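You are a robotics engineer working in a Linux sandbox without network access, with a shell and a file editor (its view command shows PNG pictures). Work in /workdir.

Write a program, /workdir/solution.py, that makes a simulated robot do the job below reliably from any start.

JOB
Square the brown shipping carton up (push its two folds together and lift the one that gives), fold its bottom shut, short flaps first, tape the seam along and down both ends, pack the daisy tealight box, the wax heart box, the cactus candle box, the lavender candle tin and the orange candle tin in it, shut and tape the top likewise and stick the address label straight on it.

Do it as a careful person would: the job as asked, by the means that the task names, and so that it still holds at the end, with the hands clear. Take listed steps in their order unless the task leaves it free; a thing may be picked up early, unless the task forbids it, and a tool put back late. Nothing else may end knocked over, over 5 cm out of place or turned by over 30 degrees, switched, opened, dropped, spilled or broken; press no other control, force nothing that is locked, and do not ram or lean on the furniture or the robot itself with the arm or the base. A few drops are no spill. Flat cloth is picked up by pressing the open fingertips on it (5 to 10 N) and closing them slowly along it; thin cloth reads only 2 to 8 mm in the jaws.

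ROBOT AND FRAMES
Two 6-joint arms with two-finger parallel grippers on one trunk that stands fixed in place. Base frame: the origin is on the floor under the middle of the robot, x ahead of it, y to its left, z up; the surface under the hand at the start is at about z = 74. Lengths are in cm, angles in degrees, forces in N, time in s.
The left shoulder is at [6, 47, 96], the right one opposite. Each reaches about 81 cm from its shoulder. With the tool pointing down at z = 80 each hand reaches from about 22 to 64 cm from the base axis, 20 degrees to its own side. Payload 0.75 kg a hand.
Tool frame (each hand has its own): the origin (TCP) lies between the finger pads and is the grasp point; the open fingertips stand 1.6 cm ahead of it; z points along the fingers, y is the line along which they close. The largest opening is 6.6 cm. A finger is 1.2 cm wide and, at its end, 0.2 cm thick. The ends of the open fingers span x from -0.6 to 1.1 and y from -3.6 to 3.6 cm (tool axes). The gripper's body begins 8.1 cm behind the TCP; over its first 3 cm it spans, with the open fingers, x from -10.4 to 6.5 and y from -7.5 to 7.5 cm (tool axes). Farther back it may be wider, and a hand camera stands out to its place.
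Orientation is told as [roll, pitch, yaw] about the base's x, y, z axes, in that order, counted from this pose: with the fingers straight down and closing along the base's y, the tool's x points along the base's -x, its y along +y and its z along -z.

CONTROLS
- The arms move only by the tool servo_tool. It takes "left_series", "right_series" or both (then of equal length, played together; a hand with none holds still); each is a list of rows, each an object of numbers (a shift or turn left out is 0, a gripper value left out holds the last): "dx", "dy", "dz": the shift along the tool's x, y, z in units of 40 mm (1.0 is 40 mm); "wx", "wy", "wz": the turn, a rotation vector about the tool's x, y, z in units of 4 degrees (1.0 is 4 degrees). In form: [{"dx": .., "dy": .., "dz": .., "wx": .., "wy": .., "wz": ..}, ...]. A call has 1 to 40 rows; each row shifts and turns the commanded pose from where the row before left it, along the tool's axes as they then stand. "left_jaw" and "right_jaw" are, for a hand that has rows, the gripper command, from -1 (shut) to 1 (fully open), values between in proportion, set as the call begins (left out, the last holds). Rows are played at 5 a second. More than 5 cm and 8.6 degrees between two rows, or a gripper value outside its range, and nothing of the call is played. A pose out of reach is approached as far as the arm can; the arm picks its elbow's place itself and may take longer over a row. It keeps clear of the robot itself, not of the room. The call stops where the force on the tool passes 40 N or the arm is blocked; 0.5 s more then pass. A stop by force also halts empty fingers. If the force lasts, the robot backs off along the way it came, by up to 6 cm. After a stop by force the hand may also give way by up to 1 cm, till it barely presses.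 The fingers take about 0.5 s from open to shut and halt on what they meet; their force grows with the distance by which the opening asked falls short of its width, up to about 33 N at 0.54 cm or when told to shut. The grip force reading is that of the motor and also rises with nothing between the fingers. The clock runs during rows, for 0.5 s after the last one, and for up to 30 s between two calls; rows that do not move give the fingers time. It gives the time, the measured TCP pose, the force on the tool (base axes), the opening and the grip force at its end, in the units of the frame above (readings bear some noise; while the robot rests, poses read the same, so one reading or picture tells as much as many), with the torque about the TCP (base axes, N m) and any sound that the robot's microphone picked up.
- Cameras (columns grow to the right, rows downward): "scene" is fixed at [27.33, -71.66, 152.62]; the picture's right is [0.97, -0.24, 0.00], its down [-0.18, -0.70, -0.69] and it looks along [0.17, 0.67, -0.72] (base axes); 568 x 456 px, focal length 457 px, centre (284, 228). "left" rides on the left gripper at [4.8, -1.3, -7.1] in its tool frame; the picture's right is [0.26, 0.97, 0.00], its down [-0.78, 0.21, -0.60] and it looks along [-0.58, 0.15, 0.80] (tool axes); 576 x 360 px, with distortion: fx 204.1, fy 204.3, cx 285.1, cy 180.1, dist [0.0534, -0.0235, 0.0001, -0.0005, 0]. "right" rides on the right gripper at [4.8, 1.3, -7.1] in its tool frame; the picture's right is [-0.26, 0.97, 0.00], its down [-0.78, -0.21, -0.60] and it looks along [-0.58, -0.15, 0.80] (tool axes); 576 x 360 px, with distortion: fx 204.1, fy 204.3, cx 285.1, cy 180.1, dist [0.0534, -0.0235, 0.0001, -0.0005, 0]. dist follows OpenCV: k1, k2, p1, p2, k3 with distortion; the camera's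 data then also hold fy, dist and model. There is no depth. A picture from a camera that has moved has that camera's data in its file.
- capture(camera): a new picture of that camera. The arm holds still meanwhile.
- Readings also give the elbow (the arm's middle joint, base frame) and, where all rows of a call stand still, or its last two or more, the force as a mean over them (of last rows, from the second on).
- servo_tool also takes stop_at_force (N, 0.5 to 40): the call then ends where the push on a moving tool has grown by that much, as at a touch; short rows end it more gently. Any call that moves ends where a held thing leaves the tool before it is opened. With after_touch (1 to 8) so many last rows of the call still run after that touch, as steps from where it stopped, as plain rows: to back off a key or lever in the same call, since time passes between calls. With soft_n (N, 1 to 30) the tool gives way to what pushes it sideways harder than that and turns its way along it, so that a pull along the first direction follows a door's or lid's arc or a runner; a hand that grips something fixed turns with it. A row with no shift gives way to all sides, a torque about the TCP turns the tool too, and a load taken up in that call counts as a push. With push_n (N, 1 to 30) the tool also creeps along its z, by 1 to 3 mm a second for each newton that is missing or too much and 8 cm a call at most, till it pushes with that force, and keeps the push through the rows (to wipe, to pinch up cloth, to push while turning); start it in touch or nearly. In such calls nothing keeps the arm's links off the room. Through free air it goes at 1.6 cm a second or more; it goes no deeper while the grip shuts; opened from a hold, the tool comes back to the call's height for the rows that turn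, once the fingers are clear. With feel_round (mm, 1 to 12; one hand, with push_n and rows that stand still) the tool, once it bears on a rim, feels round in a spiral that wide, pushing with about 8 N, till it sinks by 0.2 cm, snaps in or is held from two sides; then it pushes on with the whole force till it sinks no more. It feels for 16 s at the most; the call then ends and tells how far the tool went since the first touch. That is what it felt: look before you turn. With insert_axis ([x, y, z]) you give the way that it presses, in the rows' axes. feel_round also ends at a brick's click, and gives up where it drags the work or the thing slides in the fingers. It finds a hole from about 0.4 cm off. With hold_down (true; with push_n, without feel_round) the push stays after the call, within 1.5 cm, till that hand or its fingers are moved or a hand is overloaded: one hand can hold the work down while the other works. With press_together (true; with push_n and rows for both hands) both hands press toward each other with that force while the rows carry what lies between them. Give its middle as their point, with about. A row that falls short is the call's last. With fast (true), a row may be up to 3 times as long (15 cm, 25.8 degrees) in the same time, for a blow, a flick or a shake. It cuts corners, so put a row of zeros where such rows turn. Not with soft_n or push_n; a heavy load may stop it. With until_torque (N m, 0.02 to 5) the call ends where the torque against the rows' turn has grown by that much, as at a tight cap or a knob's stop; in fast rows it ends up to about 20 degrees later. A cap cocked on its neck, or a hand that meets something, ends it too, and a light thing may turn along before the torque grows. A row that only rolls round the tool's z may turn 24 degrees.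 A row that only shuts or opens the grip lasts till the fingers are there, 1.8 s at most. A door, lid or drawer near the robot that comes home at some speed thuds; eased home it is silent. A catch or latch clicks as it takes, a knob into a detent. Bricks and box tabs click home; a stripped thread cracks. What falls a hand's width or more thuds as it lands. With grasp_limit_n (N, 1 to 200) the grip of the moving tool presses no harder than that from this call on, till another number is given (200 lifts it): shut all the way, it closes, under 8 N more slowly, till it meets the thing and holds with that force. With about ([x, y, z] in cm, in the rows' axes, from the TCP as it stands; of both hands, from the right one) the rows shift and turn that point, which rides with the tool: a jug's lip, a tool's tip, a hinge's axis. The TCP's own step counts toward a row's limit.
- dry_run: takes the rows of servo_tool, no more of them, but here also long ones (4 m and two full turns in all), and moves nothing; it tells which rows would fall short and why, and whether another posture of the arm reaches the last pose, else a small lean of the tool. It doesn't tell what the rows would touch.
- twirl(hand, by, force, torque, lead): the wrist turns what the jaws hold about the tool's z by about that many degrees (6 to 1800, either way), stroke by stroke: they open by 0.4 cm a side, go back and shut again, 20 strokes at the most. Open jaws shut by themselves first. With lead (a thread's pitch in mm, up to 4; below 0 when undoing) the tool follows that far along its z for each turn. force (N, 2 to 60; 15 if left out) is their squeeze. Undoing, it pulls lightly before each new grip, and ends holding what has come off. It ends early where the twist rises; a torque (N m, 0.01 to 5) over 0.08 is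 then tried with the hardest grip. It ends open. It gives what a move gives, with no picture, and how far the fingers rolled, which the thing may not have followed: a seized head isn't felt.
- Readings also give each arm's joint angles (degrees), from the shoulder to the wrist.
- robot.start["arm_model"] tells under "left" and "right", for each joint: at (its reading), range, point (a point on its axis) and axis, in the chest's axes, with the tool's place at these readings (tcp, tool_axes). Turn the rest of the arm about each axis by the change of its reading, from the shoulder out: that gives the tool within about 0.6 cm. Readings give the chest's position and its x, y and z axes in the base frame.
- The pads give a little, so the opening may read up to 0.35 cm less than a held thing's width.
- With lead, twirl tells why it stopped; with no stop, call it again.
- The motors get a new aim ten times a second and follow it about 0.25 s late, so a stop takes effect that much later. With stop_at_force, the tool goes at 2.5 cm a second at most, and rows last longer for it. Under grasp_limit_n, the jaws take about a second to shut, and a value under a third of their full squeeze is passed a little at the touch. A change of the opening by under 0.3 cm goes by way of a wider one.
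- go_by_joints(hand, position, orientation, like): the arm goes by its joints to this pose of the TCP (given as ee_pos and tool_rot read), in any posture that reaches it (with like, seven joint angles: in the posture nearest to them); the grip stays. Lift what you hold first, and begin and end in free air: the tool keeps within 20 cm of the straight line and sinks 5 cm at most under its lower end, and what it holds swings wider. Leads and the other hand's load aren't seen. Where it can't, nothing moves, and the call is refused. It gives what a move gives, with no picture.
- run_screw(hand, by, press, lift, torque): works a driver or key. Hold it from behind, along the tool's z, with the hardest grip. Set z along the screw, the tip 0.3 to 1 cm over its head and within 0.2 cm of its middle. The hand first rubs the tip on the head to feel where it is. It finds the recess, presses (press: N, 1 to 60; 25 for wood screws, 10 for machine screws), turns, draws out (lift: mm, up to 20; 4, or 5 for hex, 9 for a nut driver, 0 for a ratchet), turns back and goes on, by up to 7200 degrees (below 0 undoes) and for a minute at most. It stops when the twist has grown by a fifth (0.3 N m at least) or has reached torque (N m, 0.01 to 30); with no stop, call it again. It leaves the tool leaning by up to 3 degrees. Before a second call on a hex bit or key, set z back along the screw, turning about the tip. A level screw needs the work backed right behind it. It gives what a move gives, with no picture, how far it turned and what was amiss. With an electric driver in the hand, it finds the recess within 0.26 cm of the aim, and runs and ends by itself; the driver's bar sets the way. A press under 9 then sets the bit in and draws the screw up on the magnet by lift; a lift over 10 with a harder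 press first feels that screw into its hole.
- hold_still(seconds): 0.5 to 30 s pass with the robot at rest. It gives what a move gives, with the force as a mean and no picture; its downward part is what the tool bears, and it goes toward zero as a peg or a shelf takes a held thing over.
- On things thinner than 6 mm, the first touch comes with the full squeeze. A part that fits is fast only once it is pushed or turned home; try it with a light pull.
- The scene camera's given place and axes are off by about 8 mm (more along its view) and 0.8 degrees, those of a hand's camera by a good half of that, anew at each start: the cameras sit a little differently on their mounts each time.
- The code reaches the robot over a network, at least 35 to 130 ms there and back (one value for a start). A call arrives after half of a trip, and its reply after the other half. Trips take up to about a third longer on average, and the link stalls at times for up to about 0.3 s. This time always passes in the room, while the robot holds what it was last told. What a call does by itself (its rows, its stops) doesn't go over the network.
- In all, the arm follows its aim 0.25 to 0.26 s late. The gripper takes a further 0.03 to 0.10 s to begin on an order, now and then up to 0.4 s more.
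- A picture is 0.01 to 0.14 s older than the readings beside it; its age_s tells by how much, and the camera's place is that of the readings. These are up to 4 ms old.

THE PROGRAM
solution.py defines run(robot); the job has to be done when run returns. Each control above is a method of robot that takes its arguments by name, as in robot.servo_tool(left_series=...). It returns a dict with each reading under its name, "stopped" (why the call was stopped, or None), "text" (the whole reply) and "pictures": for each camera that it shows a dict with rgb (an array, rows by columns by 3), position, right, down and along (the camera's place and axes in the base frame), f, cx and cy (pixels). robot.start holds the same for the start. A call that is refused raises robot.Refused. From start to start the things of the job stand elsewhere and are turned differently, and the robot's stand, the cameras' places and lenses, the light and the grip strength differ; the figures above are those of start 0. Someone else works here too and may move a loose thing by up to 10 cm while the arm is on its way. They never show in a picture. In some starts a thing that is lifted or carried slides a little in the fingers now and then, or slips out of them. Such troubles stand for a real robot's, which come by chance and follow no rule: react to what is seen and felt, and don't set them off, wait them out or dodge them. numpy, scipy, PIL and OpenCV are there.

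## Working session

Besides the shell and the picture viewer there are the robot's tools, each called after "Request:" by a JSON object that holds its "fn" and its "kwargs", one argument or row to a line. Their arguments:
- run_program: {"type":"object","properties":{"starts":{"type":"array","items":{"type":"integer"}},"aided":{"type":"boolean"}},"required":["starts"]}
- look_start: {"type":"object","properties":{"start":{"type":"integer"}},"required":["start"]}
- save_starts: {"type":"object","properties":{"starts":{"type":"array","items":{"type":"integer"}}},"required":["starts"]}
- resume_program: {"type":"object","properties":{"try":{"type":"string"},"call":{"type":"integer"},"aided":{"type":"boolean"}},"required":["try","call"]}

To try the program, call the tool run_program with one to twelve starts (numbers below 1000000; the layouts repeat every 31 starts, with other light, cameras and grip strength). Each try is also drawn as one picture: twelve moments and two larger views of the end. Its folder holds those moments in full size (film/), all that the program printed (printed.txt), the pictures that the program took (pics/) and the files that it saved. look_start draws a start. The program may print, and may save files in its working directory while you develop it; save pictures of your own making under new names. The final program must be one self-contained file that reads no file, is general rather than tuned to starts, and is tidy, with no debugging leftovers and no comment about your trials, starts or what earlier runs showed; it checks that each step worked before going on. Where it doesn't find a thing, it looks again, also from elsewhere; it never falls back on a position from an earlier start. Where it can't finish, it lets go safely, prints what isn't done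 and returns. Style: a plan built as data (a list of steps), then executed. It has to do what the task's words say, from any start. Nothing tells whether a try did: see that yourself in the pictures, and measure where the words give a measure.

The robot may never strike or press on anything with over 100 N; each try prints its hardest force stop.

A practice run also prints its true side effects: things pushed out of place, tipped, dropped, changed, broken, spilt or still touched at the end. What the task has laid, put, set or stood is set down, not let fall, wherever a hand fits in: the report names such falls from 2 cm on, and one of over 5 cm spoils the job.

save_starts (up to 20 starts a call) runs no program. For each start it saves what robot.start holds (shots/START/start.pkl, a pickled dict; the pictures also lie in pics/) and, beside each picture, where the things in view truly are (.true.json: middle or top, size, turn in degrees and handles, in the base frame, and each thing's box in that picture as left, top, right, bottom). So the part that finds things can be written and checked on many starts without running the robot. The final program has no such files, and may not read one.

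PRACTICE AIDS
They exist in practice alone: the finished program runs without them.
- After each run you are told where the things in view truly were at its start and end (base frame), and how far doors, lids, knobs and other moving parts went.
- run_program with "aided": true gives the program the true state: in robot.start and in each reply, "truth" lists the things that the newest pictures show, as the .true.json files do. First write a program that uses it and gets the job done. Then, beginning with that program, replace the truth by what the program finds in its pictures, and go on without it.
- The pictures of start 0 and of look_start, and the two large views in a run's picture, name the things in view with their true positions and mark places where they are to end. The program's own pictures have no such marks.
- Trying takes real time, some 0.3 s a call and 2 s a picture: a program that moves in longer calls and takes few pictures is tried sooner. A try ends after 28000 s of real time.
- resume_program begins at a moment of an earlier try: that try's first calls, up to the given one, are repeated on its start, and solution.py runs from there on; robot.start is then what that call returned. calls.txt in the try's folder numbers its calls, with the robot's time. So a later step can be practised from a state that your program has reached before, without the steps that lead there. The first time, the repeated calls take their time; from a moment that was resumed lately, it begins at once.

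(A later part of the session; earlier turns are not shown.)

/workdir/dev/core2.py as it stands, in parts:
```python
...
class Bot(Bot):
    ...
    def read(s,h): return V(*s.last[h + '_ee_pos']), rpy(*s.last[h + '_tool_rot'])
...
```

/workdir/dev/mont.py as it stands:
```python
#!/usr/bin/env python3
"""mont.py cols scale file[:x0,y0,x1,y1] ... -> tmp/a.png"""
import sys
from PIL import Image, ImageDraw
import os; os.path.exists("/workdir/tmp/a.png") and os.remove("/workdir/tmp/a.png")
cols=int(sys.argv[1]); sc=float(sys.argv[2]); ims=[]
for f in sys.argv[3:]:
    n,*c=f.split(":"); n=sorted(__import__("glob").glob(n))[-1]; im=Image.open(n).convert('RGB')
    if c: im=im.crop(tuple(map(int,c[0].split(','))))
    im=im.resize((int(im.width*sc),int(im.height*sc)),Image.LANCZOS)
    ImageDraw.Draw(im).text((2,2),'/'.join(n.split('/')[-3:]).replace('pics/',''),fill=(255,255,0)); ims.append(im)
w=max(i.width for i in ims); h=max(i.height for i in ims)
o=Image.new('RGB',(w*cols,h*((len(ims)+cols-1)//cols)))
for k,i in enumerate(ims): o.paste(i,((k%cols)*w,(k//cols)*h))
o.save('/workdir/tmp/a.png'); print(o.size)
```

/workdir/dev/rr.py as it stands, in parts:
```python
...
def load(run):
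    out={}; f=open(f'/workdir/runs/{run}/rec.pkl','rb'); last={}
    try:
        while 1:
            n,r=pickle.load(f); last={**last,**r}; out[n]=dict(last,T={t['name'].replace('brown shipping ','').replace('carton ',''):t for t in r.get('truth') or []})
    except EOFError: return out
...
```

```bash
cd /workdir && cat src/e_vision.py; cat dev/rr.py dev/ed.py dev/mock3.py
```

```text
# ---------------------------------------------------------------------------------------------------------------------
# Seeing
# ---------------------------------------------------------------------------------------------------------------------

class Eye:
    """A camera, with what has been learned about how it sits on its mount and about its colour cast."""

    def __init__(self, name, arm=None):
        self.name, self.arm = name, arm
        self.mount_error = Pose()
        self.casts = []


class View:
    """One picture, white-balanced on its brightest parts."""

    def __init__(self, eye, picture, reading):
        self.eye = eye
        self.focal = vec(picture["f"], picture.get("fy", picture["f"]))
        self.centre = vec(picture["cx"], picture["cy"]) - 0.5
        self.distortion = picture.get("dist", (0, 0))[:2]
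        self.mount = Pose(picture["position"], axes_along(vec(*picture["along"]), vec(*picture["down"])))
        if eye.arm:
            self.joints = np.delete(reading[f"{eye.name}_joint angles"], 2)
            self.mount = Arm(eye.name).pose_at(self.joints).inverse() @ self.mount
        rgb = cv2.GaussianBlur(np.float32(picture["rgb"]), (0, 0), 0.7)
        some = rgb[::4, ::4].reshape(-1, 3)
        ranked = some[np.argsort(some.min(1))]
        white = np.median(ranked[int(0.86 * len(some)):int(0.96 * len(some))], 0) + 1
        eye.casts.append(white / white.mean())
        rgb /= np.median(eye.casts, 0) * max(white.mean(), 150)
        self.hue, self.saturation, self.value = cv2.split(cv2.cvtColor(rgb, cv2.COLOR_RGB2HSV))
        dark = np.float32(self.value < 0.48)
        blueness = cv2.blur((rgb[..., 2] - rgb[..., 0]) * dark, (7, 7)) / (cv2.blur(self.value * dark, (7, 7)) + 0.02)
        self.bluish = cv2.dilate(np.uint8(blueness > 0.06), np.ones((5, 5)))
        dull = np.uint8(dark * (cv2.blur(self.saturation * self.value, (3, 3)) < 0.04) * (1 - self.bluish))
        self.hidden = cv2.dilate(cv2.morphologyEx(dull, cv2.MORPH_OPEN, np.ones((4, 4))), np.ones((5, 5)))
        self.painted, self.screens = {}, []

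    def past(self, screens):
        """The same view, taking what lies behind some blocks as hidden."""
        view = copy.copy(self)
        view.screens = screens
        return view

    def in_sight(self, points):
        eye = self.pose.p
        return ~np.any([block.pierced(eye, points, 0.98) for block in self.screens], 0)

    @property
    def pose(self):
        arm = self.eye.arm
        carrier = arm.pose_at(self.joints + arm.zero_error) if arm else Pose()
        return carrier @ self.mount @ self.eye.mount_error

    def project(self, points):
        seen = self.pose.local(points)
        flat = seen[..., :2] / np.maximum(seen[..., 2:], 0.01)
        squared = np.minimum((flat ** 2).sum(-1, keepdims=True), 3.2)
        return self.centre + self.focal * flat * (1 + self.distortion[0] * squared + self.distortion[1] * squared ** 2)

    def share_of(self, paint):
        if paint not in self.painted:
            self.painted[paint] = cv2.GaussianBlur(np.float32(paint(self)), (0, 0), 0.8)
        return self.painted[paint]

    def votes(self, paint, points):
        """1 where points show in a colour, -1 where they do not, 0 where they are hidden or out of the picture."""
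        share = self.share_of(paint)
        ballot = np.where(self.hidden & (share < 0.5), 0, 2 * share - 1)
        return sample(ballot, self.project(points), order=0) * self.in_sight(points)


def sample(image, pixels, order=1, outside=0):
    return map_coordinates(image, [pixels[..., 1], pixels[..., 0]], order=order, cval=outside)


def core_of(blocks):
    """A few points spread through the inside of blocks."""
    return np.concatenate([block.pose(lattice(*((-0.8, 0, 0.8) if half > 1.7 else (0,) for half in block.half))
                                      * block.half) for block in blocks])


def search(views, parts, spots, yaws):
    """The pose, out of all spots and yaws, at which the parts of a thing show best in their colours."""
    promise = sum(view.votes(parts[0][1], spots) for view in views)
    spots = spots[(promise > 0) | (np.arange(len(spots)) == promise.argmax())]
    scores = np.zeros((len(yaws), len(spots)))
    for blocks, paint in parts:
        points = core_of(blocks)
        for view in views:
            for score, yaw in zip(scores, yaws):
                score += view.votes(paint, spots[:, None] + points @ turn(Z, yaw).T).mean(1)
    yaw, spot = np.unravel_index(scores.argmax(), scores.shape)
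    return level(*spots[spot], yaws[yaw])


@functools.lru_cache(maxsize=None)
def edge_marks(half):
    """Points along the edges of a block, and the directions of these edges."""
    points, directions = [], []
    for axis in np.flatnonzero(np.array(half) > 0.5):
        count = int(np.clip(3 * half[axis], 2, 14))
        ticks = [np.linspace(-1, 1, 2 * count + 1)[1::2] if other == axis else SIDES for other in range(3)]
        points.append(lattice(*ticks) * half)
        directions.append(np.tile(np.eye(3)[axis], (4 * count, 1)))
    return np.concatenate(points), np.concatenate(directions)


def marks_on(blocks):
    return np.concatenate([block.pose(edge_marks(block.half)[0]) for block in blocks])


class Outline:
    """The marks on the outline of some blocks in a view, each matched with the nearby edge of their colour."""

    def __init__(self, view, blocks, paint, reach):
        self.view, camera = view, view.pose
        points = marks_on(blocks)
        directions = np.concatenate([edge_marks(block.half)[1] @ block.pose.R.T for block in blocks])
        across = unit(np.cross(directions, points - camera.p))
        probes = points + vec(-0.6, -0.03, 0.03, 0.6)[:, None, None] * across
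        covered = np.any([block.pierced(camera.p, probes) for block in blocks], 0)
        outward = 1.0 * (covered[1] & ~covered[2:].any(0)) - (covered[2] & ~covered[:2].any(0))
        pixels = view.project(points)
        index = np.flatnonzero((outward != 0) & (sample(view.hidden, pixels, 0, 1) == 0) & view.in_sight(points))
        points, pixels = points[index], pixels[index]
        normals = unit((view.project(points + 0.01 * directions[index]) - pixels)[:, ::-1] * (1, -1))
        scales = ((view.project(points + 0.01 * (outward[:, None] * across)[index]) - pixels) * normals).sum(1) * 100
        normals, scales = normals * np.sign(scales)[:, None], np.abs(scales)
        steps = np.linspace(-1, 1, 41) * np.maximum(reach * scales, 3)[:, None]
        line = pixels[:, None] + steps[..., None] * normals[:, None]
        blur = (np.maximum(steps[:, -1] / 12, 1.8)[:, None] * normals)[:, None]
        drop = sample(view.share_of(paint), line - blur) - sample(view.share_of(paint), line + blur)
        drop *= sample(view.hidden, line + blur, 0, 1) == 0
        best = (drop * (1 - 0.4 * np.abs(np.linspace(-1, 1, 41)))).argmax(1)
        peak = np.maximum(drop - 0.3, 0) * (np.abs(steps - steps[np.arange(len(best)), best, None])
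                                            <= np.maximum(steps[:, -1:] / 8, 3))
        found = peak.max(1, initial=0) > 0.1
        edges = (line * peak[..., None]).sum(1)[found] / peak.sum(1)[found, None]
        self.expected = len(index)
        self.index, self.edges, self.gauge = index[found], edges, (normals / scales[:, None])[found]

    def misfit(self, marks):
        return ((self.view.project(marks[self.index]) - self.edges) * self.gauge).sum(1)


def refine(views, model, spread, reaches=(2, 1.2, 0.7, 0.5)):
    """Fit outlines to the pictures. model(x) gives painted parts; x is thought to lie within about spread of zero.

    Returns x, its remaining uncertainty, and the share of the visible outline that was found where it should be.
    """
    x, spread = np.zeros(len(spread)), vec(*spread)
    for reach in reaches:
        outlines = [[Outline(view, blocks, paint, reach) for view in views] for blocks, paint in model(x * spread)]

        def misfit(guess):
            marks = [marks_on(blocks) for blocks, _ in model(guess * spread)]
            return np.concatenate([outline.misfit(points) for part, points in zip(outlines, marks) for outline in part])

        errors = misfit(x)
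        slopes = np.array([(misfit(x + 0.01 * nudge) - errors) * 100 for nudge in np.eye(len(x))]).T
        step = np.zeros(len(x))
        for tolerance in reach * vec(1, 0.6, 0.4, 0.3, 0.3):
            weighted = slopes.T / (1 + ((errors + slopes @ step) / tolerance) ** 2) ** 2 / 0.3 ** 2
            certainty = weighted @ slopes + np.eye(len(x))
            step = -np.linalg.solve(certainty, weighted @ errors + x)
        x = x + step
    matched = (np.abs(misfit(x)) < 0.35).sum() / max(sum(outline.expected for part in outlines for outline in part), 12)
    return x * spread, np.sqrt(np.diag(np.linalg.inv(certainty))) * spread, matched


def nudged(pose, x):
    """A pose shifted on the table by x[0] and x[1] and turned by x[2]."""
    return Pose(pose.p + (x[0], x[1], 0), turn(Z, x[2]) @ pose.R)


def around(point, span, step=1.2):
    ticks = np.arange(-span, span + 0.01, step)
    return point + lattice(ticks, ticks, (0,))


def find_thing(views, thing, spots):
    """The pose of a thing that stands near one of the spots, or None."""
    rough = search(views, thing.parts, spots, thing.yaws)
    x, doubt, matched = refine(views, lambda x: [(placed(blocks, nudged(rough, x)), paint) for blocks, paint in thing.parts],
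                               (2, 2, 15 * (len(thing.yaws) > 1)))
    pose = nudged(rough, x)
    votes = [np.array([view.votes(paint, pose(core_of(blocks))) for view in views]) for blocks, paint in thing.parts]
    shown = np.mean([(part > 0).any(0).sum() / max(part.any(0).sum(), 0.6 * part.shape[1]) for part in votes])
    log('   find', thing.name[:6], pose.p[:2].round(1), round(pose.yaw), doubt, round(matched, 2), round(shown, 2))
    return pose if matched > 0.45 and doubt[:2].max() < 0.35 and shown > 0.7 else None


def find_carton(views, carton, span):
    """The carton as it shows within a span of where it is expected, with its skew and flaps, or None."""
    pose = carton.pose
    if span:
        parts = [(carton.at(Pose(R=pose.R)).blocks(), CARD_BROWN)]
        pose = search(views, parts, around(pose.p, span, 1.5), range(-30, 31, 6)) @ Pose(R=pose.R)
    loose = max(carton.upper + carton.lower) < 60

    def shaped(x):
        return carton.at(nudged(pose, x), skew=carton.skew + x[3], upper=tuple(carton.upper + x[4:])).resting()

    spread = (2, 2, 6, 10 * (loose and carton.skew < 80), *(2 if angle > 85 else 5 for angle in carton.upper))
    x, doubt, matched = refine(views, lambda x: [(shaped(x).blocks(), CARD_BROWN)], spread, (3, 2, 1.2, 0.7, 0.5))
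    log('   carton', span, shaped(x).pose.p[:2].round(1), round(shaped(x).pose.yaw), round(shaped(x).skew), np.round(shaped(x).upper), doubt[:2].max().round(2), round(matched, 2))
    return shaped(x) if matched > 0.55 and doubt[:2].max() < 0.3 and doubt[2] < 1.5 else None


def find_table_edge(view):
    """The x at which the bright table top begins."""
    ticks = np.arange(12, 42, 0.25)
    pixels = view.project(lattice(ticks, np.arange(-45, 25, 1.5), (TABLE,))).reshape(len(ticks), -1, 2)
    rise = np.clip(np.diff(sample(view.share_of(paper), pixels, outside=1), axis=0), 0, None).mean(1)
    return ticks[np.convolve(rise, np.ones(3), "same").argmax()]


def calibrate(eyes, views, carton):
    """Fit the errors of cameras and arms so that all views agree on the carton; returns it and the share matched."""
    panels = carton.at(Pose(R=carton.pose.R)).blocks()
    spread = [3, 3, 5]
    for eye in eyes:
        spread += [0.45] * 3 + [0.4] * 3 + [0.8, 0.5, 0.5, 3, 3, 3, 0.8, 0.8, 0.3] if eye.arm else [0.8, 0.8, 1.2] + [0.8] * 3

    def model(x):
        rest = x[3:]
        for eye in eyes:
            eye.mount_error, rest = Pose(rest[:3], from_rotvec(rest[3:6])), rest[6:]
            if eye.arm:
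                eye.arm.zero_error, eye.arm.base_error, rest = rest[:6], rest[6:9], rest[9:]
        return [(placed(panels, nudged(Pose(carton.pose.p), x)), CARD_BROWN)]

    x, _, matched = refine(views, model, spread, (4, 3, 2, 1.2, 0.7, 0.5))
    return carton.at(nudged(carton.pose, x)), matched


"""offline helpers: load(run) -> dict n->reading ; job_at(run,n)"""
import sys,os,glob,pickle; sys.dont_write_bytecode=True
os.makedirs('/workdir/tmp/off',exist_ok=True); os.chdir('/workdir/tmp/off')
for f in sorted(glob.glob('/workdir/src/*.py'))+['/workdir/dev/harness.py']: exec(compile(open(f).read(),f,'exec'))
log=print
def load(run):
    out={}; f=open(f'/workdir/runs/{run}/rec.pkl','rb'); last={}
    try:
        while 1:
            n,r=pickle.load(f); last={**last,**r}; out[n]=dict(last,T={t['name'].replace('brown shipping ','').replace('carton ',''):t for t in r.get('truth') or []})
    except EOFError: return out
class Dummy: Refused=KeyError
def job_at(run,n=None):
    n=n or int(sorted(glob.glob(f'/workdir/runs/{run}/st*.pkl'))[-1][-7:-4]); return restore(Dummy(),run,n)[0]
def view(job,run,n,R=None):
    f=glob.glob(f'/workdir/runs/{run}/c{n:03d}_?.png')[0]; eye={'s':job.scene,'l':job.eyes[job.left],'r':job.eyes[job.right]}[f[-5]]
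    return View(eye,dict(json.load(open(f[:-3]+'json')),rgb=cv2.imread(f)[...,::-1]),(R or load(run))[n])
def draw(v,parts,size=300,reach=.6):
    hsv=cv2.merge([v.hue,v.saturation,v.value]); im=np.clip(cv2.cvtColor(hsv,cv2.COLOR_HSV2BGR)*215,0,255)
    m=np.dstack([v.hidden*120.,v.share_of(parts[0][1])*255,v.share_of(parts[0][1])*255]); P=np.concatenate([v.project(marks_on(b)) for b,_ in parts])
    P=np.clip(P,0,im.shape[1::-1]); c=(P.min(0)+P.max(0))/2; k=size/((P.max(0)-P.min(0)).max()*1.2+20); A=np.c_[np.eye(2)*k,size/2-c*k]
    im,m=[cv2.warpAffine(np.uint8(i),A,(size,size)) for i in(im,m)]
    for b,p in parts:
        o=Outline(v,b,p,reach)
        for q in v.project(marks_on(b)): cv2.circle(im,tuple(np.int32(np.clip(q*k+A[:,2],-9,9999)).tolist()),0,(255,0,0),-1)
        for q in o.edges: cv2.circle(m,tuple(np.int32(q*k+A[:,2]).tolist()),1,(0,0,255),-1)
    return np.hstack([im,m])
def sheet(ims,cols=3):
    ims=ims+[ims[0]*0]*(-len(ims)%cols); cv2.imwrite('/workdir/tmp/a.png',np.vstack([np.hstack(ims[i:i+cols]) for i in range(0,len(ims),cols)]))
import glob
def sub(old,new,count=1):
    hits=[f for f in sorted(glob.glob('/workdir/src/*.py'))+['/workdir/dev/harness.py'] if old in open(f).read()]
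    assert len(hits)==1,(hits,old[:60]); s=open(hits[0]).read(); assert count is None or s.count(old)==count,(s.count(old),old[:60])
    open(hits[0],'w').write(s.replace(old,new))
def span(a,b,new):
    """replace from a up to (not including) b"""
    hits=[f for f in sorted(glob.glob('/workdir/src/*.py'))+['/workdir/dev/harness.py'] if a in open(f).read()]
    assert len(hits)==1,(hits,a[:60]); s=open(hits[0]).read(); assert s.count(a)==1,a; i=s.index(a); j=s.index(b,i+len(a)) if b else len(s)
    open(hits[0],'w').write(s[:i]+new+s[j:])
"""plan-only run on the true layouts: python3 dev/mock3.py first-step last-step layouts..."""
import sys,os,json,glob,pickle
exec(open('/workdir/dev/rr.py').read())
L=[]
def log(*a): L.append(' '.join(str(x) for x in a).strip())
def dbg(*a): pass
class M:
    Refused=KeyError; n=0
    def servo_tool(s,**k):
        b=s.job.body; r=dict(b.reading,text='heard: rip',stopped=None); r['clock']=round(r['clock']+k.get('seconds',0)+.7+max([len(v) for v in k.values() if isinstance(v,list)]+[0])/5,1); s.n+=1
        for a in b.arms:
            r[a.name+'_joint angles']=np.insert(a.q-a.zero_error,2,0)
            if a.name+'_jaw' in k:
                w=a.opening
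                if w==0:
                    for t in s.job.standing():
                        if t is not s.job.feeder and np.linalg.norm(t.pose.p-a.pose.p)<(6 if t is s.job.gun else 2): w=2.1 if t is s.job.gun else 2*t.bulk[0].half[1] if 'box' in t.name else 5
                r[a.name+'_grip_width']=w
        return r
    hold_still=servo_tool
def find_thing(v,t,s): return t.pose
def find_carton(v,c,s,*a,**k): return c
def gun_in_hand(j,v): return GUN_HANG
Job.look=lambda *a,**k:[]
def setup(s):
    m=M(); m.start=pickle.load(open(f'/workdir/shots/{s}/start.pkl','rb')); job=m.job=Job(m)
    D={t['name']:t for c in('scene','left','right') for t in (lambda T:T if isinstance(T,list) else T['things'])(json.load(open(f'/workdir/shots/{s}/pics/000_{c}.true.json')))}
    t=D.get('brown shipping carton'); flat=Carton(Pose(R=turn(X,-90)),88)
    if t: P=level(*t['centre'],t['yaw']+180)@Pose((-8.6,0,0))
    else: t=D['brown shipping carton back wall']; P=level(*t['centre'],wrap(atan2(t['axis'][1],t['axis'][0]),180)+90)@Pose((8.4,0,0))
    job.carton=flat.at(P@flat.pose).resting()
    x,y,w=map(float,'44,-53,6 45,-59,24 38,-57,-12 49,-56,6 41,-52,24 40,-58,2 39,-55,6 37,-53,24 38,-56,18 45,-64,6 41,-49,12 40,-58,18 40,-50,-12 44,-55,8 43,-62,18 37,-55,18 44,-55,12 32,-62,12 32,-62,-6 43,-48,0 39,-59,6 36,-63,18 41,-46,22 33.5,-54.6,-12 44,-56,0 46,-56,12 39,-53,0 35,-53,6 37,-59,6 45,-59,0 41,-56,12'.split()[s].split(',')); job.gun.pose=level(x,y,76.9,w)
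    t=D['address label']; job.feeder.pose=level(*t['centre'],t['yaw']+90)
    for g in job.goods:
        t=D.get(g.name); 
        if t: g.pose=level(*t['centre'],t['yaw'])
        else:
            S=lattice(range(40,62,2),range(20,30,2),(76,)); g.pose=level(*S[gap_to(job.obstacles(TABLE_TOP),S[:,None],0).argmax()][:2],74+g.height,0)
    job.rest(job.right,job.left)
    return job
if __name__=='__main__':
    a,b=int(sys.argv[1]),int(sys.argv[2])
    for s in map(int,sys.argv[3:]):
        job=setup(s); print(f'## {s} edge {job.edge} carton {job.carton.pose.p[:2].round()} {job.carton.pose.yaw:.0f}',flush=True)
        for i,st in enumerate(PLAN[:b+1]):
            if i<2 or st.action.__name__.startswith('check'): continue
            L.clear(); bad=None
            try: st.action(job,*st.arguments)
            except Trouble as e: bad=f'!!{e} {[f.name for f in traceback.extract_tb(e.__traceback__)[1:]]}'
            L[:]=[l for l in L if not l.startswith('packed')]
            if i>=a and L or bad: print(i,' '.join('; '.join(L).split()).replace('. ',' ').replace('.]',']'),bad or '')
            if bad: break
        else: print('done t',job.body.reading['clock'],'calls',job.body.robot.n)
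```

```bash
cd /workdir && for s in 21 22 29 23; do echo "### $s"; grep -a "tape \|in hand\|gun tilt\|taped\|beside" runs/063_start$s/log.txt | sed 's/  */ /g; s/\[ /[/g; s/ \]/]/g; s/-0\([], ]\)/0\1/g; s/\.\([] ]\)/\1/g' | cut -c1-150 | head -32; done
```

```text
### 21
 find tape g [45.4 -62.2] 6 [0.3 0.18 2.57] 0.22 0.33
 find tape g [36 -63.7] 10 [0.1 0.11 0.73] 0.97 1.0
 find tape g [45.6 -62.2] 7 [0.23 0.2 2.78] 0.19 0.5
 find tape g [36 -63.9] 11 [0.09 0.07 0.46] 1.0 1.0
== mark 211 t=436.7 cpu=22 next 8: tape the bottom
 gun tilt [35 0] 0.8
 find tape g [36 -64.1] 10 [0.12 0.06 0.4] 0.97 1.0
 find tape g [36.5 -63.9] 11 [0.14 0.21 1.2] 0.89 0.78
== mark 256 t=525.5 cpu=25 next 8: tape the bottom
 gun tilt [35 0] 0.8
 find tape g [36.3 -64.3] 10 [0.12 0.08 0.52] 0.97 1.0
 in hand [-0.16 -0.07 -0.68 0.04 -1.09 -0.08] [0.09 0.09 0.17 0.87 0.99 0.74] 0.93
#271 tape ready est [-15.1 -0.6 0.6] -58 true [-15.1 -0.1 0.7] -58 rips 0 d=[-0.4 0.5 0] dyaw=-1
#272 tape [-12.4 0.6 -90 -58 4 0] est [-13.7 -0.4 1.6] -58 true [-14 0.3 1.2] -56 rips 1 
#273 tape [-12.4 4.3 -90 -58 4 1.5] est [-13.2 -0.1 5.9] -59 true [-14 0.4 3.9] -52 rips 1 
#274 tape [-11.8 5.5 0 -36 0 2.5] est [-10.7 -0.3 7.8] -38 true [-11.4 0.2 6.8] -34 rips 0 
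#275 tape [-8.5 5.2 0 -20 9 1] est [-8.6 0.1 6.5] -19 true [-8.4 0.6 6.4] -20 rips 2 
#276 tape [-5.5 5.2 0 -20 10 0.8] est [-5.8 0.2 6.5] -19 true [-5.5 0.8 6.5] -20 rips 1 
#277 tape [-2 5.2 0 -20 10 0.5] est [-2.6 0.1 6.5] -19 true [-2.3 0.6 6.4] -19 rips 1 
 beside 1.7 6.0
#282 tape [1 5.2 0 5 9 0.5] est [1.3 0.6 7] 5 true [1.9 1 6.7] 3 rips 1 
#283 tape [4 5.2 0 22 9 0.5] est [4 -0.3 6.6] 22 true [4 0.9 6.4] 22 rips 2 
#284 tape [7.5 5.2 0 25 9 0.5] est [7.7 -0.3 6.7] 25 true [7.6 0.9 6.3] 25 rips 1 
#285 tape [11.3 5.2 0 30 9 0.5] est [11.7 -0.4 6.6] 29 true [11.3 0.9 6.4] 31 rips 2 
#286 tape [12.4 2.6 90 60 7 0] est [12.3 0.1 3.7] 63 true [13.2 1.1 2.2] 58 rips 1 
#287 tape [12.4 0 90 60 9 0.5] est [11.9 -0.1 1.4] 63 true [13.1 1 -0.5] 57 rips 1 
#289 tape [12.4 0 90 50 6 1] est [11.7 -0.2 1.3] 53 true [13.3 0.7 -0.4] 46 rips 0 
#290 tape [12.4 0 90 42 6 1] est [11.7 -0.2 1.2] 45 true [13.3 0.8 -0.2] 39 rips 0 SNAP 
== mark 292 t=609.1 cpu=27 next 9: put the tape gun back
 find tape g [37.1 -64.5] 10 [0.12 0.07 0.43] 0.96 0.83
 taped [0.18 0.16 0.14 0.13 0.11 0.11 0.01]
 taped [0.18 0.18 0.17 0.16 0.18 0.17 0.07]
### 22
 find tape g [40.6 -45.7] 22 [0.08 0.06 0.55] 0.92 1.0
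 state d=[-0.3 -0.5 0] dyaw=0 tilt 0 lW 2 B:0,?,0,? T:0,?,0,? tape g [0.4 -0.2 0] -1 daisy [0.5 -0.3 0] -1 wax he [0.4 -0.2 0] 0 cactus [0.5 -0.2 0] -
== mark 133 t=306.5 cpu=13 next 8: tape the bottom
 gun tilt [35 0] 0.8
 find tape g [40.8 -45.7] 21 [0.11 0.08 0.51] 0.98 1.0
 in hand [-0.09 -0.03 -0.29 -0.05 -2.52 -0.08] [0.11 0.08 0.15 0.95 0.92 0.88] 0.44
#147 tape ready est [-14.9 -0.6 0.4] -58 true [-15.1 0.3 0.3] -58 rips 0 d=[-0.1 -0.2 0] dyaw=0
#148 tape [-12.4 0.6 -90 -58 4 0] est [-13.5 -0.3 1.3] -58 true [-13.6 0.6 0.9] -57 rips 1 
#149 tape [-12.4 4.3 -90 -58 4 1.5] est [-13.2 -0 5.5] -59 true [-13.7 1.4 4.6] -57 rips 1 
#150 tape [-11.8 5.5 0 -36 0 2.5] est [-11 -0.3 7.4] -37 true [-11.6 0.8 6.6] -35 rips 1 
#151 tape [-8.5 5.2 0 -20 9 1] est [-8.7 -0.1 6.5] -20 true [-8.4 1 6.5] -22 rips 1 
#152 tape [-5.5 5.2 0 -20 10 0.8] est [-5.9 -0.1 6.5] -19 true [-5.5 1 6.4] -22 rips 1 
#153 tape [-2 5.2 0 -20 10 0.5] est [-2.8 -0 6.4] -18 true [-2 1 6.4] -22 rips 1 
 beside 1.7 20.0
#158 tape [1 5.2 0 5 9 0.5] est [0.9 0.4 6.8] 5 true [1.6 1.4 6.5] 2 rips 2 
#159 tape [4 5.2 0 22 9 0.5] est [3.6 -0.2 6.7] 22 true [3.3 1.3 6.4] 22 rips 0 
#160 tape [4 5.2 0 22 11 0.5] est [3.7 -0.3 6.7] 22 true [3 1.3 6.4] 23 rips 0 
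#161 tape [4 5.2 0 22 13 0.5] est [3.8 -0.4 6.7] 22 true [3.1 1.4 6.4] 23 rips 0 
#162 tape [4 5.2 0 22 15 0.5] est [4 -0.3 6.6] 22 true [3.3 1.5 6.4] 23 rips 0 
#163 tape [7.5 5.2 0 25 15 0.5] est [6.9 -0.1 6] 26 true [4.6 1.5 6.4] 32 rips 0 
#164 tape [11.3 5.2 0 30 15 0.5] est [12 0.2 4.7] 29 true [9.9 6 6.8] 37 rips 0 SNAP 
#165 !!TROUBLE the tape has parted ['tape_seam', 'lay_tape'] d=[-0.1 -0.2 0] dyaw=0 tilt 90 lW 89 B:95,?,90,91 T:1,?,?,-2
 find tape g [41.8 -46.3] 24 [0.12 0.07 0.86] 0.79 0.55
 find tape g [41.5 -46.5] 24 [0.07 0.06 0.47] 0.89 0.78
== mark 208 t=448.5 cpu=18 next 8: tape the bottom
 gun tilt [35 0] 0.8
 find tape g [41.7 -46.5] 24 [0.1 0.06 0.4] 0.98 1.0
 in hand [0.01 -0.02 -0.42 0.08 -1.81 -0.18] [0.11 0.09 0.16 0.96 0.91 0.89] 0.47
#224 tape ready est [-15 -0.4 0.9] -58 true [-15.3 -0.2 0.8] -58 rips 0 
#225 tape [-12.4 0.6 -90 -58 4 0] est [-13.4 -0.3 1.5] -58 true [-13.7 -0 1.2] -58 rips 1 
#226 tape [-12.4 4.3 -90 -58 4 1.5] est [-13.2 -0.1 5.7] -59 true [-13.7 0.3 5.1] -57 rips 1 
#227 tape [-11.8 5.5 0 -36 0 2.5] est [-11 -0.2 7.8] -37 true [-11.8 0.1 7.1] -35 rips 0 
### 29
 find tape g [46.1 -65.4] 31 [0.09 0.1 0.66] 0.99 1.0
== mark 131 t=308.2 cpu=14 next 8: tape the bottom
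 gun tilt [25 0] 0.8
 find tape g [46.1 -65.8] 31 [0.1 0.07 0.4] 0.93 0.83
 in hand [-0.44 -0.1 -0.53 -0.21 -1.73 0.04] [0.08 0.08 0.2 0.81 0.77 0.71] 0.93
#150 tape ready est [-15 -0.4 0.4] -58 true [-14.4 0.2 0.3] -58 rips 0 d=[0 0.3 0] dyaw=1
#151 tape [-12.4 0.6 -90 -58 4 0] est [-13.5 -0.5 1.6] -58 true [-13.1 0.5 1.1] -57 rips 1 
#152 tape [-12.4 4.3 -90 -58 4 1.5] est [-13 0 6] -59 true [-13.1 0.8 4.2] -54 rips 1 
#153 tape [-11.8 5.5 0 -36 0 2.5] est [-10.8 0 7.8] -38 true [-10.5 0.8 7.2] -36 rips 0 
#154 tape [-8.5 5.2 0 -20 9 1] est [-8.7 0.1 6.6] -19 true [-7.6 0.6 6.5] -21 rips 2 
#155 tape [-5.5 5.2 0 -20 10 0.8] est [-6 0.2 6.5] -19 true [-4.8 1.1 6.5] -21 rips 1 
#156 tape [-2 5.2 0 -20 10 0.5] est [-2.5 0.2 6.4] -19 true [-1.1 1 6.5] -22 rips 1 
 beside 1.7 12.0
#163 tape [1 5.2 0 5 9 0.5] est [1 0.1 6.7] 5 true [2.3 1 6.4] 3 rips 2 
#164 tape [4 5.2 0 22 9 0.5] est [3.8 -0.1 6.6] 22 true [4.3 1.1 6.4] 22 rips 0 
#165 tape [4 5.2 0 22 11 0.5] est [3.9 -0.1 6.7] 22 true [4.2 1.1 6.4] 22 rips 0 
#166 tape [4 5.2 0 22 13 0.5] est [3.9 -0.1 6.7] 22 true [4.4 1 6.4] 22 rips 0 
#167 tape [4 5.2 0 22 15 0.5] est [4 -0.1 6.7] 22 true [4.4 1.1 6.4] 22 rips 1 
#168 tape [7.5 5.2 0 25 15 0.5] est [7.1 -0 6.1] 25 true [5.6 1.2 6.3] 31 rips 0 
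#169 tape [11.3 5.2 0 30 15 0.5] est [11.4 0 6] 30 true [9.8 1.3 6.4] 36 rips 1 
#170 tape [12.4 2.6 90 60 7 0] est [12.4 0.5 3.9] 62 true [13.9 1.3 1.7] 55 rips 2 
#171 tape [12.4 0 90 60 9 0.5] est [12.2 0.2 1.2] 63 true [14.2 1.2 -1.4] 54 rips 1 
#173 tape [12.4 0 90 50 6 1] est [11.7 -0 1.4] 53 true [14.1 1.4 -0.9] 44 rips 0 
#174 tape [12.4 0 90 42 6 1] est [11.8 0.1 1.2] 44 true [14.4 1.4 -0.7] 36 rips 0 SNAP 
== mark 176 t=398.2 cpu=15 next 9: put the tape gun back
 find tape g [47.1 -65.6] 31 [0.1 0.08 0.43] 0.97 1.0
 taped [0.39 0.37 0.37 0.38 0.38 0.39 0.01]
 taped [0.17 0.17 0.18 0.18 0.19 0.19 0.12]
 taped [0.32 0.31 0.3 0.29 0.29 0.29 0.3 0.3 0.3 0.3 0.3 0.32]
== mark 538 t=1076.9 cpu=49 next 21: tape the top
 gun tilt [25 0] 0.8
 find tape g [47.1 -65.6] 30 [0.1 0.07 0.44] 0.91 0.83
### 23
 find tape g [33.5 -54.9] -11 [0.09 0.07 0.54] 0.98 1.0
== mark 131 t=298.1 cpu=13 next 8: tape the bottom
 gun tilt [10 10] 0.8
 find tape g [33.4 -55.1] -11 [0.11 0.06 0.41] 0.99 0.83
 in hand [-0.56 -0.02 -0.08 0.02 -3.38 -0.28] [0.15 0.09 0.24 0.97 1.19 0.95] 0.41
#144 tape ready est [-14.9 -0.3 0.3] -58 true [-13.8 1.3 0] -58 rips 0 d=[0.6 -0.2 0] dyaw=-1
#145 tape [-12.4 0.6 -90 -58 4 0] est [-14 -0.5 1.2] -57 true [-13.4 1.7 -0.3] -54 rips 0 
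#146 tape [-12.4 0.6 -90 -58 6 0] est [-13.3 -0.4 1.4] -58 true [-13.3 3 -0.9] -51 rips 0 
#147 tape [-12.4 0.6 -90 -58 8 0] est [-12.3 -0.3 2.1] -58 true [-13.3 5.6 -0.3] -51 rips 0 
#148 tape [-12.4 0.6 -90 -58 10 0] est [-12.2 -0.2 2.1] -58 true [-13.4 5.9 -0.1] -51 rips 0 
#149 tape [-12.4 4.3 -90 -58 10 1.5] est [-11.6 0 6.3] -60 true [-13.2 7 3.9] -51 rips 0 
#150 tape [-11.8 5.5 0 -36 0 2.5] est [-11.1 -0.4 7.7] -37 true [-12.5 6.1 6.6] -31 rips 0 
#151 tape [-8.5 5.2 0 -20 9 1] est [-11.2 0.6 4.5] -15 true [-13 6.5 3.9] -9 rips 0 
#152 !!TROUBLE the tape gun has not followed the carton ['tape_seam', 'lay_tape'] d=[0.6 -0.2 0] dyaw=-1 tilt 90 lW 88 B:94,92,90,90 T:0,?,?,?
 find tape g [34.2 -56] -1 [0.06 0.07 0.43] 0.97 1.0
== mark 188 t=411.7 cpu=18 next 8: tape the bottom
 gun tilt [30 0] 0.6
 find tape g [34 -56] -1 [0.11 0.06 0.41] 0.96 1.0
 in hand [-0.3 -0.05 -0.14 -0.04 -2.12 -0.18] [0.12 0.08 0.21 0.94 1.1 0.89] 0.58
#202 tape ready est [-15 -0.3 0.2] -58 true [-14.3 -0.2 0.1] -58 rips 0 
#203 tape [-12.4 0.6 -90 -58 4 0] est [-13.8 -0.1 1.1] -58 true [-13.3 -0.2 0.6] -56 rips 1 
#204 tape [-12.4 4.3 -90 -58 4 1.5] est [-13.6 -0 5.5] -58 true [-13.3 0.4 4.5] -56 rips 1 
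#205 tape [-11.8 5.5 0 -36 0 2.5] est [-11.2 -0.2 7.6] -37 true [-11.1 0.1 6.8] -35 rips 1 
#206 tape [-8.5 5.2 0 -20 9 1] est [-9 -0.1 6.7] -19 true [-7.8 0.2 6.6] -21 rips 1 
#207 tape [-5.5 5.2 0 -20 10 0.8] est [-6.1 -0 6.7] -19 true [-5.2 0.2 6.4] -20 rips 1 
#208 tape [-2 5.2 0 -20 10 0.5] est [-2.8 0.1 6.6] -19 true [-1.8 0.2 6.4] -20 rips 1 
 beside 1.6 8.0
#213 tape [1 5.2 0 5 9 0.5] est [0.7 0.4 6.9] 5 true [1.8 0.9 6.5] 3 rips 2 
#214 tape [4 5.2 0 22 9 0.5] est [3.3 -0.3 6.7] 23 true [3.6 1.3 6.4] 23 rips 1 
#215 tape [7.5 5.2 0 25 9 0.5] est [6.9 -0.3 6.7] 26 true [7.1 1.3 6.4] 26 rips 0 
#216 tape [7.5 5.2 0 25 11 0.5] est [6.9 -0.3 6.6] 26 true [7 1.6 6.5] 26 rips 0 
#217 tape [7.5 5.2 0 25 13 0.5] est [6.9 -0.3 6.6] 25 true [7.1 1.7 6.4] 26 rips 0 
```

```bash
cd /workdir && cat dev/calls.py; grep -a -n "TEXT\|TROUBLE\|popped\|ease" runs/063_start18/log.txt | head -8 | cut -c1-260; grep -a -n "TEXT\|TROUBLE\|popped\|ease" runs/063_start9/log.txt | head -10 | cut -c1-260; python3 dev/calls.py 063_start18 49 58; python3 dev/calls.py 063_start9 79 88
```

```text
"""calls.py run a b : joints etc"""
exec(open('/workdir/dev/rr.py').read())
R=load(sys.argv[1])
for n in range(int(sys.argv[2]),int(sys.argv[3])+1):
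    r=R[n]; s=r.get('sent',(0,))
    if s[0]!=n: continue
    for a in('left','right'):
        if a+'_series' in s[1]: print(n,a[0],len(s[1][a+'_series']),'p',*np.round(r[a+'_ee_pos'],1),'q',*np.delete(r[a+'_joint angles'],2).round().astype(int),'F',*np.round(r[a+'_force']).astype(int),'w',r[a+'_grip_width'])
20:   ease 1.01
22:  TEXT 55 ['stopped in row 2 (left hand): the force on the tool passed its limit at 40 N (the readings are from after the stop); the commanded pose is now the measured one']
23:#56 !!TROUBLE a move ended early: stopped in row 2 (left hand): the force on the tool passed its limit at 40 N (the readings are from after the stop); the commanded pose is now the measured one ['square_up', 'together', 'stroke', 'play']  d=[-0.  -0.5  0. ]
39:   ease 1.02
41:#86 popped d=[ 0.5 -0.7  0. ] dyaw=1 tilt 1 lW 39 B:0,?,1,0 T:0,?,0,0 lag [ 0.  -0.1  0.1] [0.2 0.3 0.8]
76:#166 !!TROUBLE the tape gun has not followed the carton ['tape_seam', 'lay_tape']  d=[-0.1 -0.5  0. ] dyaw=2 tilt 90 lW 90 B:95,?,90,90 T:0,?,?,-4
104:#223 !!TROUBLE the tape gun has not followed the carton ['tape_seam', 'lay_tape']  d=[-0.2 -0.5  0. ] dyaw=3 tilt 90 lW 91 B:94,?,90,90 T:0,?,?,-4
136:#284 !!TROUBLE the tape gun has not followed the carton ['tape_seam', 'lay_tape']  d=[ 0.  -0.2  0. ] dyaw=1 tilt 90 lW 91 B:94,?,90,90 T:0,?,?,-4
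30:   ease 0.56
32:  TEXT 85 ['stopped in row 7 (left hand): the force on the tool passed its limit at 40 N (the readings are from after the stop); the commanded pose is now the measured one']
33:#86 !!TROUBLE a move ended early: stopped in row 7 (left hand): the force on the tool passed its limit at 40 N (the readings are from after the stop); the commanded pose is now the measured one ['square_up', 'together', 'stroke', 'play']  d=[-0.2  0.2  0.1]
49:   ease 0.56
51:  TEXT 115 ['stopped in row 7 (left hand): the force on the tool passed its limit at 40 N (the readings are from after the stop); the commanded pose is now the measured one']
52:#116 !!TROUBLE a move ended early: stopped in row 7 (left hand): the force on the tool passed its limit at 40 N (the readings are from after the stop); the commanded pose is now the measured one ['square_up', 'together', 'stroke', 'play']  d=[-0.3  0.1  0. 
68:   ease 0.56
70:#146 popped d=[-0.3  0.4  0. ] dyaw=0 tilt 0 lW 39 rW 39 B:0,-0,0,0 T:0,?,?,0 lag [ 0.   0.  -0.2] [-0.3  0.1  0.6]
86:#190 !!TROUBLE the right arm does not reach [ 54.9 -24.7  90.1] (joints [ 12.  71.  11.  41. 118.  41.]) ['stand_bottom_up', 'bring_to', 'carry', 'travel', 'joints_for']  d=[-0.4  0.4  0. ] dyaw=-0 tilt 90 lW 65 rW 65 B:0,-0,0,0 T:0,?,1,0
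105:#218 !!TROUBLE the right arm does not reach [ 55.  -24.7  90.1] (joints [ 12.  71.  11.  41. 118.  41.]) ['stand_bottom_up', 'bring_to', 'carry', 'travel', 'joints_for']  d=[-0.3  0.5  0. ] dyaw=-0 tilt 90 lW 65 rW 65 B:0,-0,0,0 T:0,?,1,?
49 l 12 p 37.3 0.6 80.3 q 51 38 88 28 30 34 F 8 -11 -5 w 0.0
50 r 16 p 44.5 -42.9 80.8 q 7 22 112 -2 45 89 F -6 0 2 w 6.57
54 l 8 p 37.3 0.8 75.0 q 51 45 88 33 26 28 F -16 23 23 w 0.0
54 r 8 p 44.0 -42.9 75.6 q 7 29 114 -2 37 91 F -1 -4 5 w 6.57
55 l 25 p 37.5 0.4 75.4 q 51 45 87 33 27 28 F 3 -4 0 w 0.0
55 r 25 p 44.0 -42.8 75.7 q 7 29 114 -2 37 91 F -3 0 -1 w 6.57
57 r 5 p 44.3 -44.0 80.7 q 5 21 113 -2 44 89 F -1 2 -7 w 6.57
58 l 5 p 37.6 1.6 80.6 q 50 38 90 29 31 32 F 6 -9 -7 w 0.0
79 l 11 p 38.4 -7.5 80.6 q 56 50 64 14 40 66 F -3 4 3 w 0.0
80 r 15 p 50.9 -50.2 80.6 q -4 32 93 0 56 73 F -10 2 3 w 6.55
84 l 7 p 38.6 -7.5 76.1 q 56 56 62 15 37 65 F -16 25 19 w 0.0
84 r 7 p 50.7 -50.1 75.6 q -4 38 94 0 49 74 F 6 0 -1 w 6.55
85 l 25 p 39.0 -8.4 76.1 q 56 58 59 14 37 66 F -2 2 0 w 0.0
85 r 25 p 50.6 -49.6 76.2 q -3 37 95 -1 49 75 F -4 0 2 w 6.54
87 r 5 p 50.9 -50.7 80.9 q -4 32 94 -1 54 74 F -2 0 -6 w 6.55
88 l 5 p 39.1 -7.5 81.8 q 56 50 64 14 39 66 F 10 -15 -5 w 0.0
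```

```bash
cd /workdir && for s in 18 21 22 23 29; do echo "## $s"; grep -a "short over\|long before\|long shut" runs/063_start$s/log.txt | sed 's/  */ /g; s/\[ /[/g; s/ \]/]/g; s/-0\([], ]\)/0\1/g; s/\.\([] ]\)/\1/g; s/tilt 90//' | cut -c1-150 | head -7; done; ls runs/063_start21 | grep -a "c1[67]"| grep png
```

```text
## 18
#122 short over -0.0 [152 150] d=[-0 -0.8 0] dyaw=1  lW 92 rW 92 B:156,149,1,0 T:0,0,?,? lag [0.2 0.2 -0.5] [-0.2 -0 -0.4]
#136 long before 5: 10 d=[0.1 -1.3 0] dyaw=0  lW 91 rW 91 B:94,90,13,10 T:?,?,0,? lag [1.2 0.9 0.1] [-0.2 0.1 -0.4]
#137 long before 9: 15 d=[0.1 -0.9 0.2] dyaw=0  lW 91 rW 91 B:94,90,15,18 T:?,?,0,? lag [-0.1 0.2 -0] [-0.1 0.1 -0.4]
#138 long before 12: 28 d=[0.1 -0.5 0.2] dyaw=1  lW 92 rW 92 B:94,90,25,34 T:?,?,?,0 lag [-1.5 -0.5 -0.6] [0.1 0.3 -0.6]
#141 long shut d=[0.2 -0.7 0] dyaw=0  lW 90 B:94,91,90,90 T:?,?,1,0 lag [0.3 -0 0.3] [0 0.4 0.1]
#192 long before 5: 15 d=[0.2 -0.7 0] dyaw=2  lW 90 rW 90 B:94,90,54,54 T:?,?,2,? lag [0 0.1 0.3] [-0.2 0.1 -0.2]
#193 long before 9: 27 d=[0.2 -0.7 0] dyaw=2  lW 90 rW 90 B:94,90,54,54 T:?,?,2,? lag [-1.8 -0.9 0.1] [0.1 0.2 -0.2]
## 21
#152 short over 0.7 [147 154] d=[-0.5 0 0] dyaw=1  lW 90 rW 90 B:150,150,0,0 T:0,0,0,? lag [0.1 -0.1 -0.1] [0.1 -0.1 -0.5]
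#165 long before 5: 11 d=[-0.1 -0.6 0.2] dyaw=0  lW 90 rW 90 B:91,90,13,12 T:?,?,0,? lag [1.1 0.8 0.6] [-0.2 0.1 -0.2]
#166 long before 9: 15 d=[-0 -0.5 0.2] dyaw=0  lW 91 rW 91 B:91,90,15,19 T:?,?,0,? lag [-0.1 0.2 0.5] [0.1 0.1 -0.2]
#167 long before 12: 27 d=[-0.1 -0.4 0.2] dyaw=0  lW 92 rW 92 B:91,90,21,34 T:?,?,0,? lag [-1.6 -0.6 0.3] [0.1 0.3 -0.4]
#168 long before 15: 42 d=[-0.1 -0.7 0] dyaw=0  lW 92 rW 92 B:91,90,32,44 T:?,?,-1,? lag [-3.4 -1.5 0.2] [0.2 0.4 -0.4]
#171 long shut d=[-0.2 -3.9 0] dyaw=0 tilt 91 lW 91 rW 91 B:?,90,56,84 T:?,0,-2,17 lag [-0.5 -0.4 0.4] [0.4 0.4 1.8]
#201 long before 5: 16 d=[-0 0.1 0] dyaw=-1  lW 90 rW 90 B:90,90,27,47 T:?,?,0,6 lag [0.1 0.1 0.3] [-0 -0.1 -0.2]
## 22
#109 short over 0.5 [148 159] d=[-0.9 -0.2 0] dyaw=0  lW 89 rW 89 B:150,156,0,0 T:1,0,?,? lag [0.5 -0.1 -0.5] [0 -0.6 -0.6]
#122 long before 5: 11 d=[0.1 -0.5 0] dyaw=0  lW 88 rW 88 B:91,94,12,9 T:?,?,0,2 lag [1.1 0.6 0.4] [-0.2 -0.1 0]
#123 long before 9: 15 d=[0.2 -0.3 0.2] dyaw=0  lW 89 rW 89 B:91,94,15,15 T:?,?,0,1 lag [-0.1 0.1 0.4] [0 0 -0]
#124 long before 12: 27 d=[0.3 0.1 0.2] dyaw=0  lW 90 rW 90 B:91,94,24,29 T:?,?,0,1 lag [-1.6 -0.7 0.1] [0.1 0.2 -0.1]
#125 long before 15: 42 d=[0.2 0.2 0] dyaw=0  lW 91 rW 91 B:91,94,37,48 T:?,?,0,1 lag [-2.5 -1 -0.8] [0 0.1 -0.5]
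#128 long shut d=[0.2 0.2 0] dyaw=0  lW 89 B:92,94,90,90 T:?,?,3,0 lag [0.1 -0.3 -0] [0 0.1 0.3]
#199 long before 5: 16 d=[-0.5 -0.2 0] dyaw=1  lW 89 rW 89 B:95,?,90,91 T:?,?,2,0 lag [0.2 0.1 0.3] [0.1 0 0]
## 23
#108 short over 0.0 [154 156] d=[0.1 -0.1 0] dyaw=1  lW 89 rW 89 B:156,153,0,0 T:0,0,?,? lag [-0 0.1 -0.7] [-0.1 -0.3 -0.8]
#121 long before 5: 12 d=[0.7 -0.8 0.2] dyaw=0  lW 88 B:94,92,12,12 T:0,?,0,2 lag [1 0.8 0.5] [-0.1 0 -0.1]
#122 long before 9: 17 d=[0.7 -0.8 0.4] dyaw=0 tilt 91 lW 88 B:94,92,12,23 T:0,?,0,1 lag [-0.4 -0 0.5] [0.1 0.1 -0]
#123 long before 12: 29 d=[0.7 -0.6 0] dyaw=1  lW 89 B:94,92,23,35 T:0,?,0,1 lag [-1.8 -0.7 0.5] [0.2 0.3 -0.4]
#126 long shut d=[0.6 -1.3 0] dyaw=0  lW 88 B:94,92,90,90 T:0,?,0,3 lag [-0.6 -0.4 0.1] [0.1 0 0.1]
#178 long before 5: 16 d=[0.5 -0.3 0] dyaw=0  lW 88 B:94,92,53,53 T:0,?,1,2 lag [0.1 0.1 0.6] [-0 0.1 0.1]
#179 long before 9: 27 d=[0.5 -0.3 0] dyaw=0  lW 88 B:94,92,53,53 T:0,?,1,2 lag [-1.6 -0.8 0.3] [0.3 0.3 0.1]
## 29
#107 short over 0.1 [151 152] d=[0.3 0.4 0] dyaw=0  lW 92 rW 92 B:155,150,-1,0 T:0,0,1,? lag [0.1 -0 -0.5] [-0.4 -0.3 -0.7]
#120 long before 5: 10 d=[0.1 -0 0.2] dyaw=1  lW 91 rW 91 B:94,90,13,10 T:?,?,0,2 lag [1.1 0.8 0.2] [-0.3 -0.1 -0]
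#121 long before 9: 14 d=[0.1 0.4 0.2] dyaw=1 tilt 91 lW 92 rW 92 B:94,90,14,16 T:?,?,0,0 lag [-0.2 0.2 0.2] [-0.2 -0.1 0]
#122 long before 12: 25 d=[0.2 0.9 0.2] dyaw=1  lW 92 rW 92 B:94,90,25,27 T:?,?,0,0 lag [-1.6 -0.6 -0.1] [-0.1 0.3 -0.3]
#123 long before 15: 39 d=[0.3 1 0] dyaw=1  lW 92 rW 92 B:94,90,37,44 T:?,?,0,0 lag [-2.7 -1.2 -0] [-0.1 0.2 -0.5]
#126 long shut d=[0.3 0.9 0] dyaw=1  lW 91 B:94,92,90,90 T:?,?,4,0 lag [-0 -0.2 0.2] [-0 0.3 0.2]
#514 short over 0.7 [141 141] d=[0.4 0.3 -0] dyaw=0  lW 91 rW 91 B:90,90,90,? T:141,139,?,? lag [0.3 0.1 -0.1] [0.1 0.3 -0.2]
c162_s.png
c163_l.png
c164_r.png
c171_s.png
c172_s.png
c178_s.png
c179_l.png
```

```bash
cd /workdir && python3 dev/calls.py 063_start21 165 170; python3 - <<'E'
exec(open('/workdir/dev/rr.py').read())
R=load('063_start21')
for n in range(164,173):
    T=R[n]['T']; print(n,{k.replace(' flap','').replace('bottom','B').replace('top','T'):t.get('now') for k,t in T.items() if 'now' in t}, T.get('carton',{}).get('centre'),T.get('carton',{}).get('tilt'))
E
cd runs/063_start21; python3 ../../dev/mont.py 2 1 c162_s.png c171_s.png
```

```text
165 l 10 p 45.3 -7.2 102.5 q 42 41 55 60 52 -23 F 19 -9 1 w 0.3
165 r 10 p 31.4 -19.8 100.8 q 50 -18 128 -9 31 14 F -8 -8 -1 w 6.62
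166 l 11 p 44.2 -7.8 102.4 q 43 41 55 60 52 -23 F 2 6 -4 w 0.27
166 r 11 p 31.5 -19.8 100.8 q 49 -18 128 -9 31 14 F 1 2 0 w 6.62
167 l 10 p 42.2 -8.9 102.1 q 45 41 56 60 52 -24 F 12 -2 1 w 0.27
167 r 10 p 32.0 -19.3 100.5 q 49 -17 127 -9 30 14 F -9 -8 -1 w 6.62
168 l 10 p 39.5 -10.7 101.4 q 48 41 57 61 51 -24 F -2 6 0 w 0.33
168 r 10 p 33.2 -18.3 99.9 q 49 -13 125 -10 28 14 F -7 -6 2 w 6.62
169 l 12 p 40.3 -11.6 96.4 q 49 44 61 67 43 -31 F 1 -1 9 w 0.2
169 r 12 p 35.6 -16.6 96.5 q 48 -5 126 -14 17 17 F -4 -1 23 w 6.62
170 l 2 p 40.3 -11.6 95.7 q 49 44 62 68 43 -33 F -3 -1 15 w 0.25
170 r 2 p 35.6 -16.6 96.3 q 48 -5 126 -14 16 17 F -3 2 26 w 6.62
164 {'back B': 0.0, 'front B': 0.2, 'back wall': 89.8, 'left B': 90.9, 'left wall': 90.2, 'right B': 90.5, 'back T': 1.0, 'front T': -0.3} [33.5, -23.3, 87.6] 90
165 {'front B': 12.8, 'back B': 11.6, 'left B': 90.8, 'back wall': 90.4, 'right B': 90.4, 'left wall': 89.6, 'right wall': 89.6, 'front T': -0.3} [33.9, -22.8, 87.7] 90
166 {'front B': 14.7, 'back B': 18.9, 'left B': 90.8, 'back wall': 88.8, 'right B': 90.3, 'left wall': 91.2, 'right wall': 91.2, 'front T': -0.3} [33.8, -22.8, 87.7] 90
167 {'front B': 20.9, 'back B': 33.7, 'left B': 90.7, 'back wall': 87.9, 'right B': 90.3, 'left wall': 92.1, 'right wall': 92.1, 'front T': 0.3} [33.8, -22.9, 87.7] 90
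168 {'front B': 32.3, 'back B': 43.6, 'left B': 90.7, 'left wall': 92.1, 'back wall': 87.9, 'right B': 90.3, 'right wall': 92.1, 'front T': -0.7} [34.0, -22.7, 87.6] 90
169 {'front B': 52.8, 'left B': 90.5, 'back B': 79.5, 'left wall': 90.9, 'right B': 90.1, 'back wall': 89.1, 'right wall': 90.9, 'front T': -2.5} [36.5, -20.7, 87.6] 91
170 {'left B': 90.5, 'front B': 55.4, 'back B': 84.0, 'left wall': 90.8, 'right B': 90.1, 'back wall': 89.2, 'right wall': 90.8, 'front T': -2.5} [36.5, -20.7, 87.6] 91
171 {'front B': 55.5, 'back B': 84.1, 'left wall': 90.8, 'right B': 90.1, 'back wall': 89.2, 'right wall': 90.8, 'front T': -2.5, 'back T': 17.4, 'right T': 0.1} [36.5, -20.7, 87.6] 91
172 {'front B': 55.5, 'back B': 84.2, 'left wall': 90.8, 'right B': 90.1, 'back wall': 89.2, 'right wall': 90.8, 'front T': -2.5, 'back T': 17.4, 'right T': 0.1} [36.5, -20.7, 87.6] 91
(1136, 456)
```

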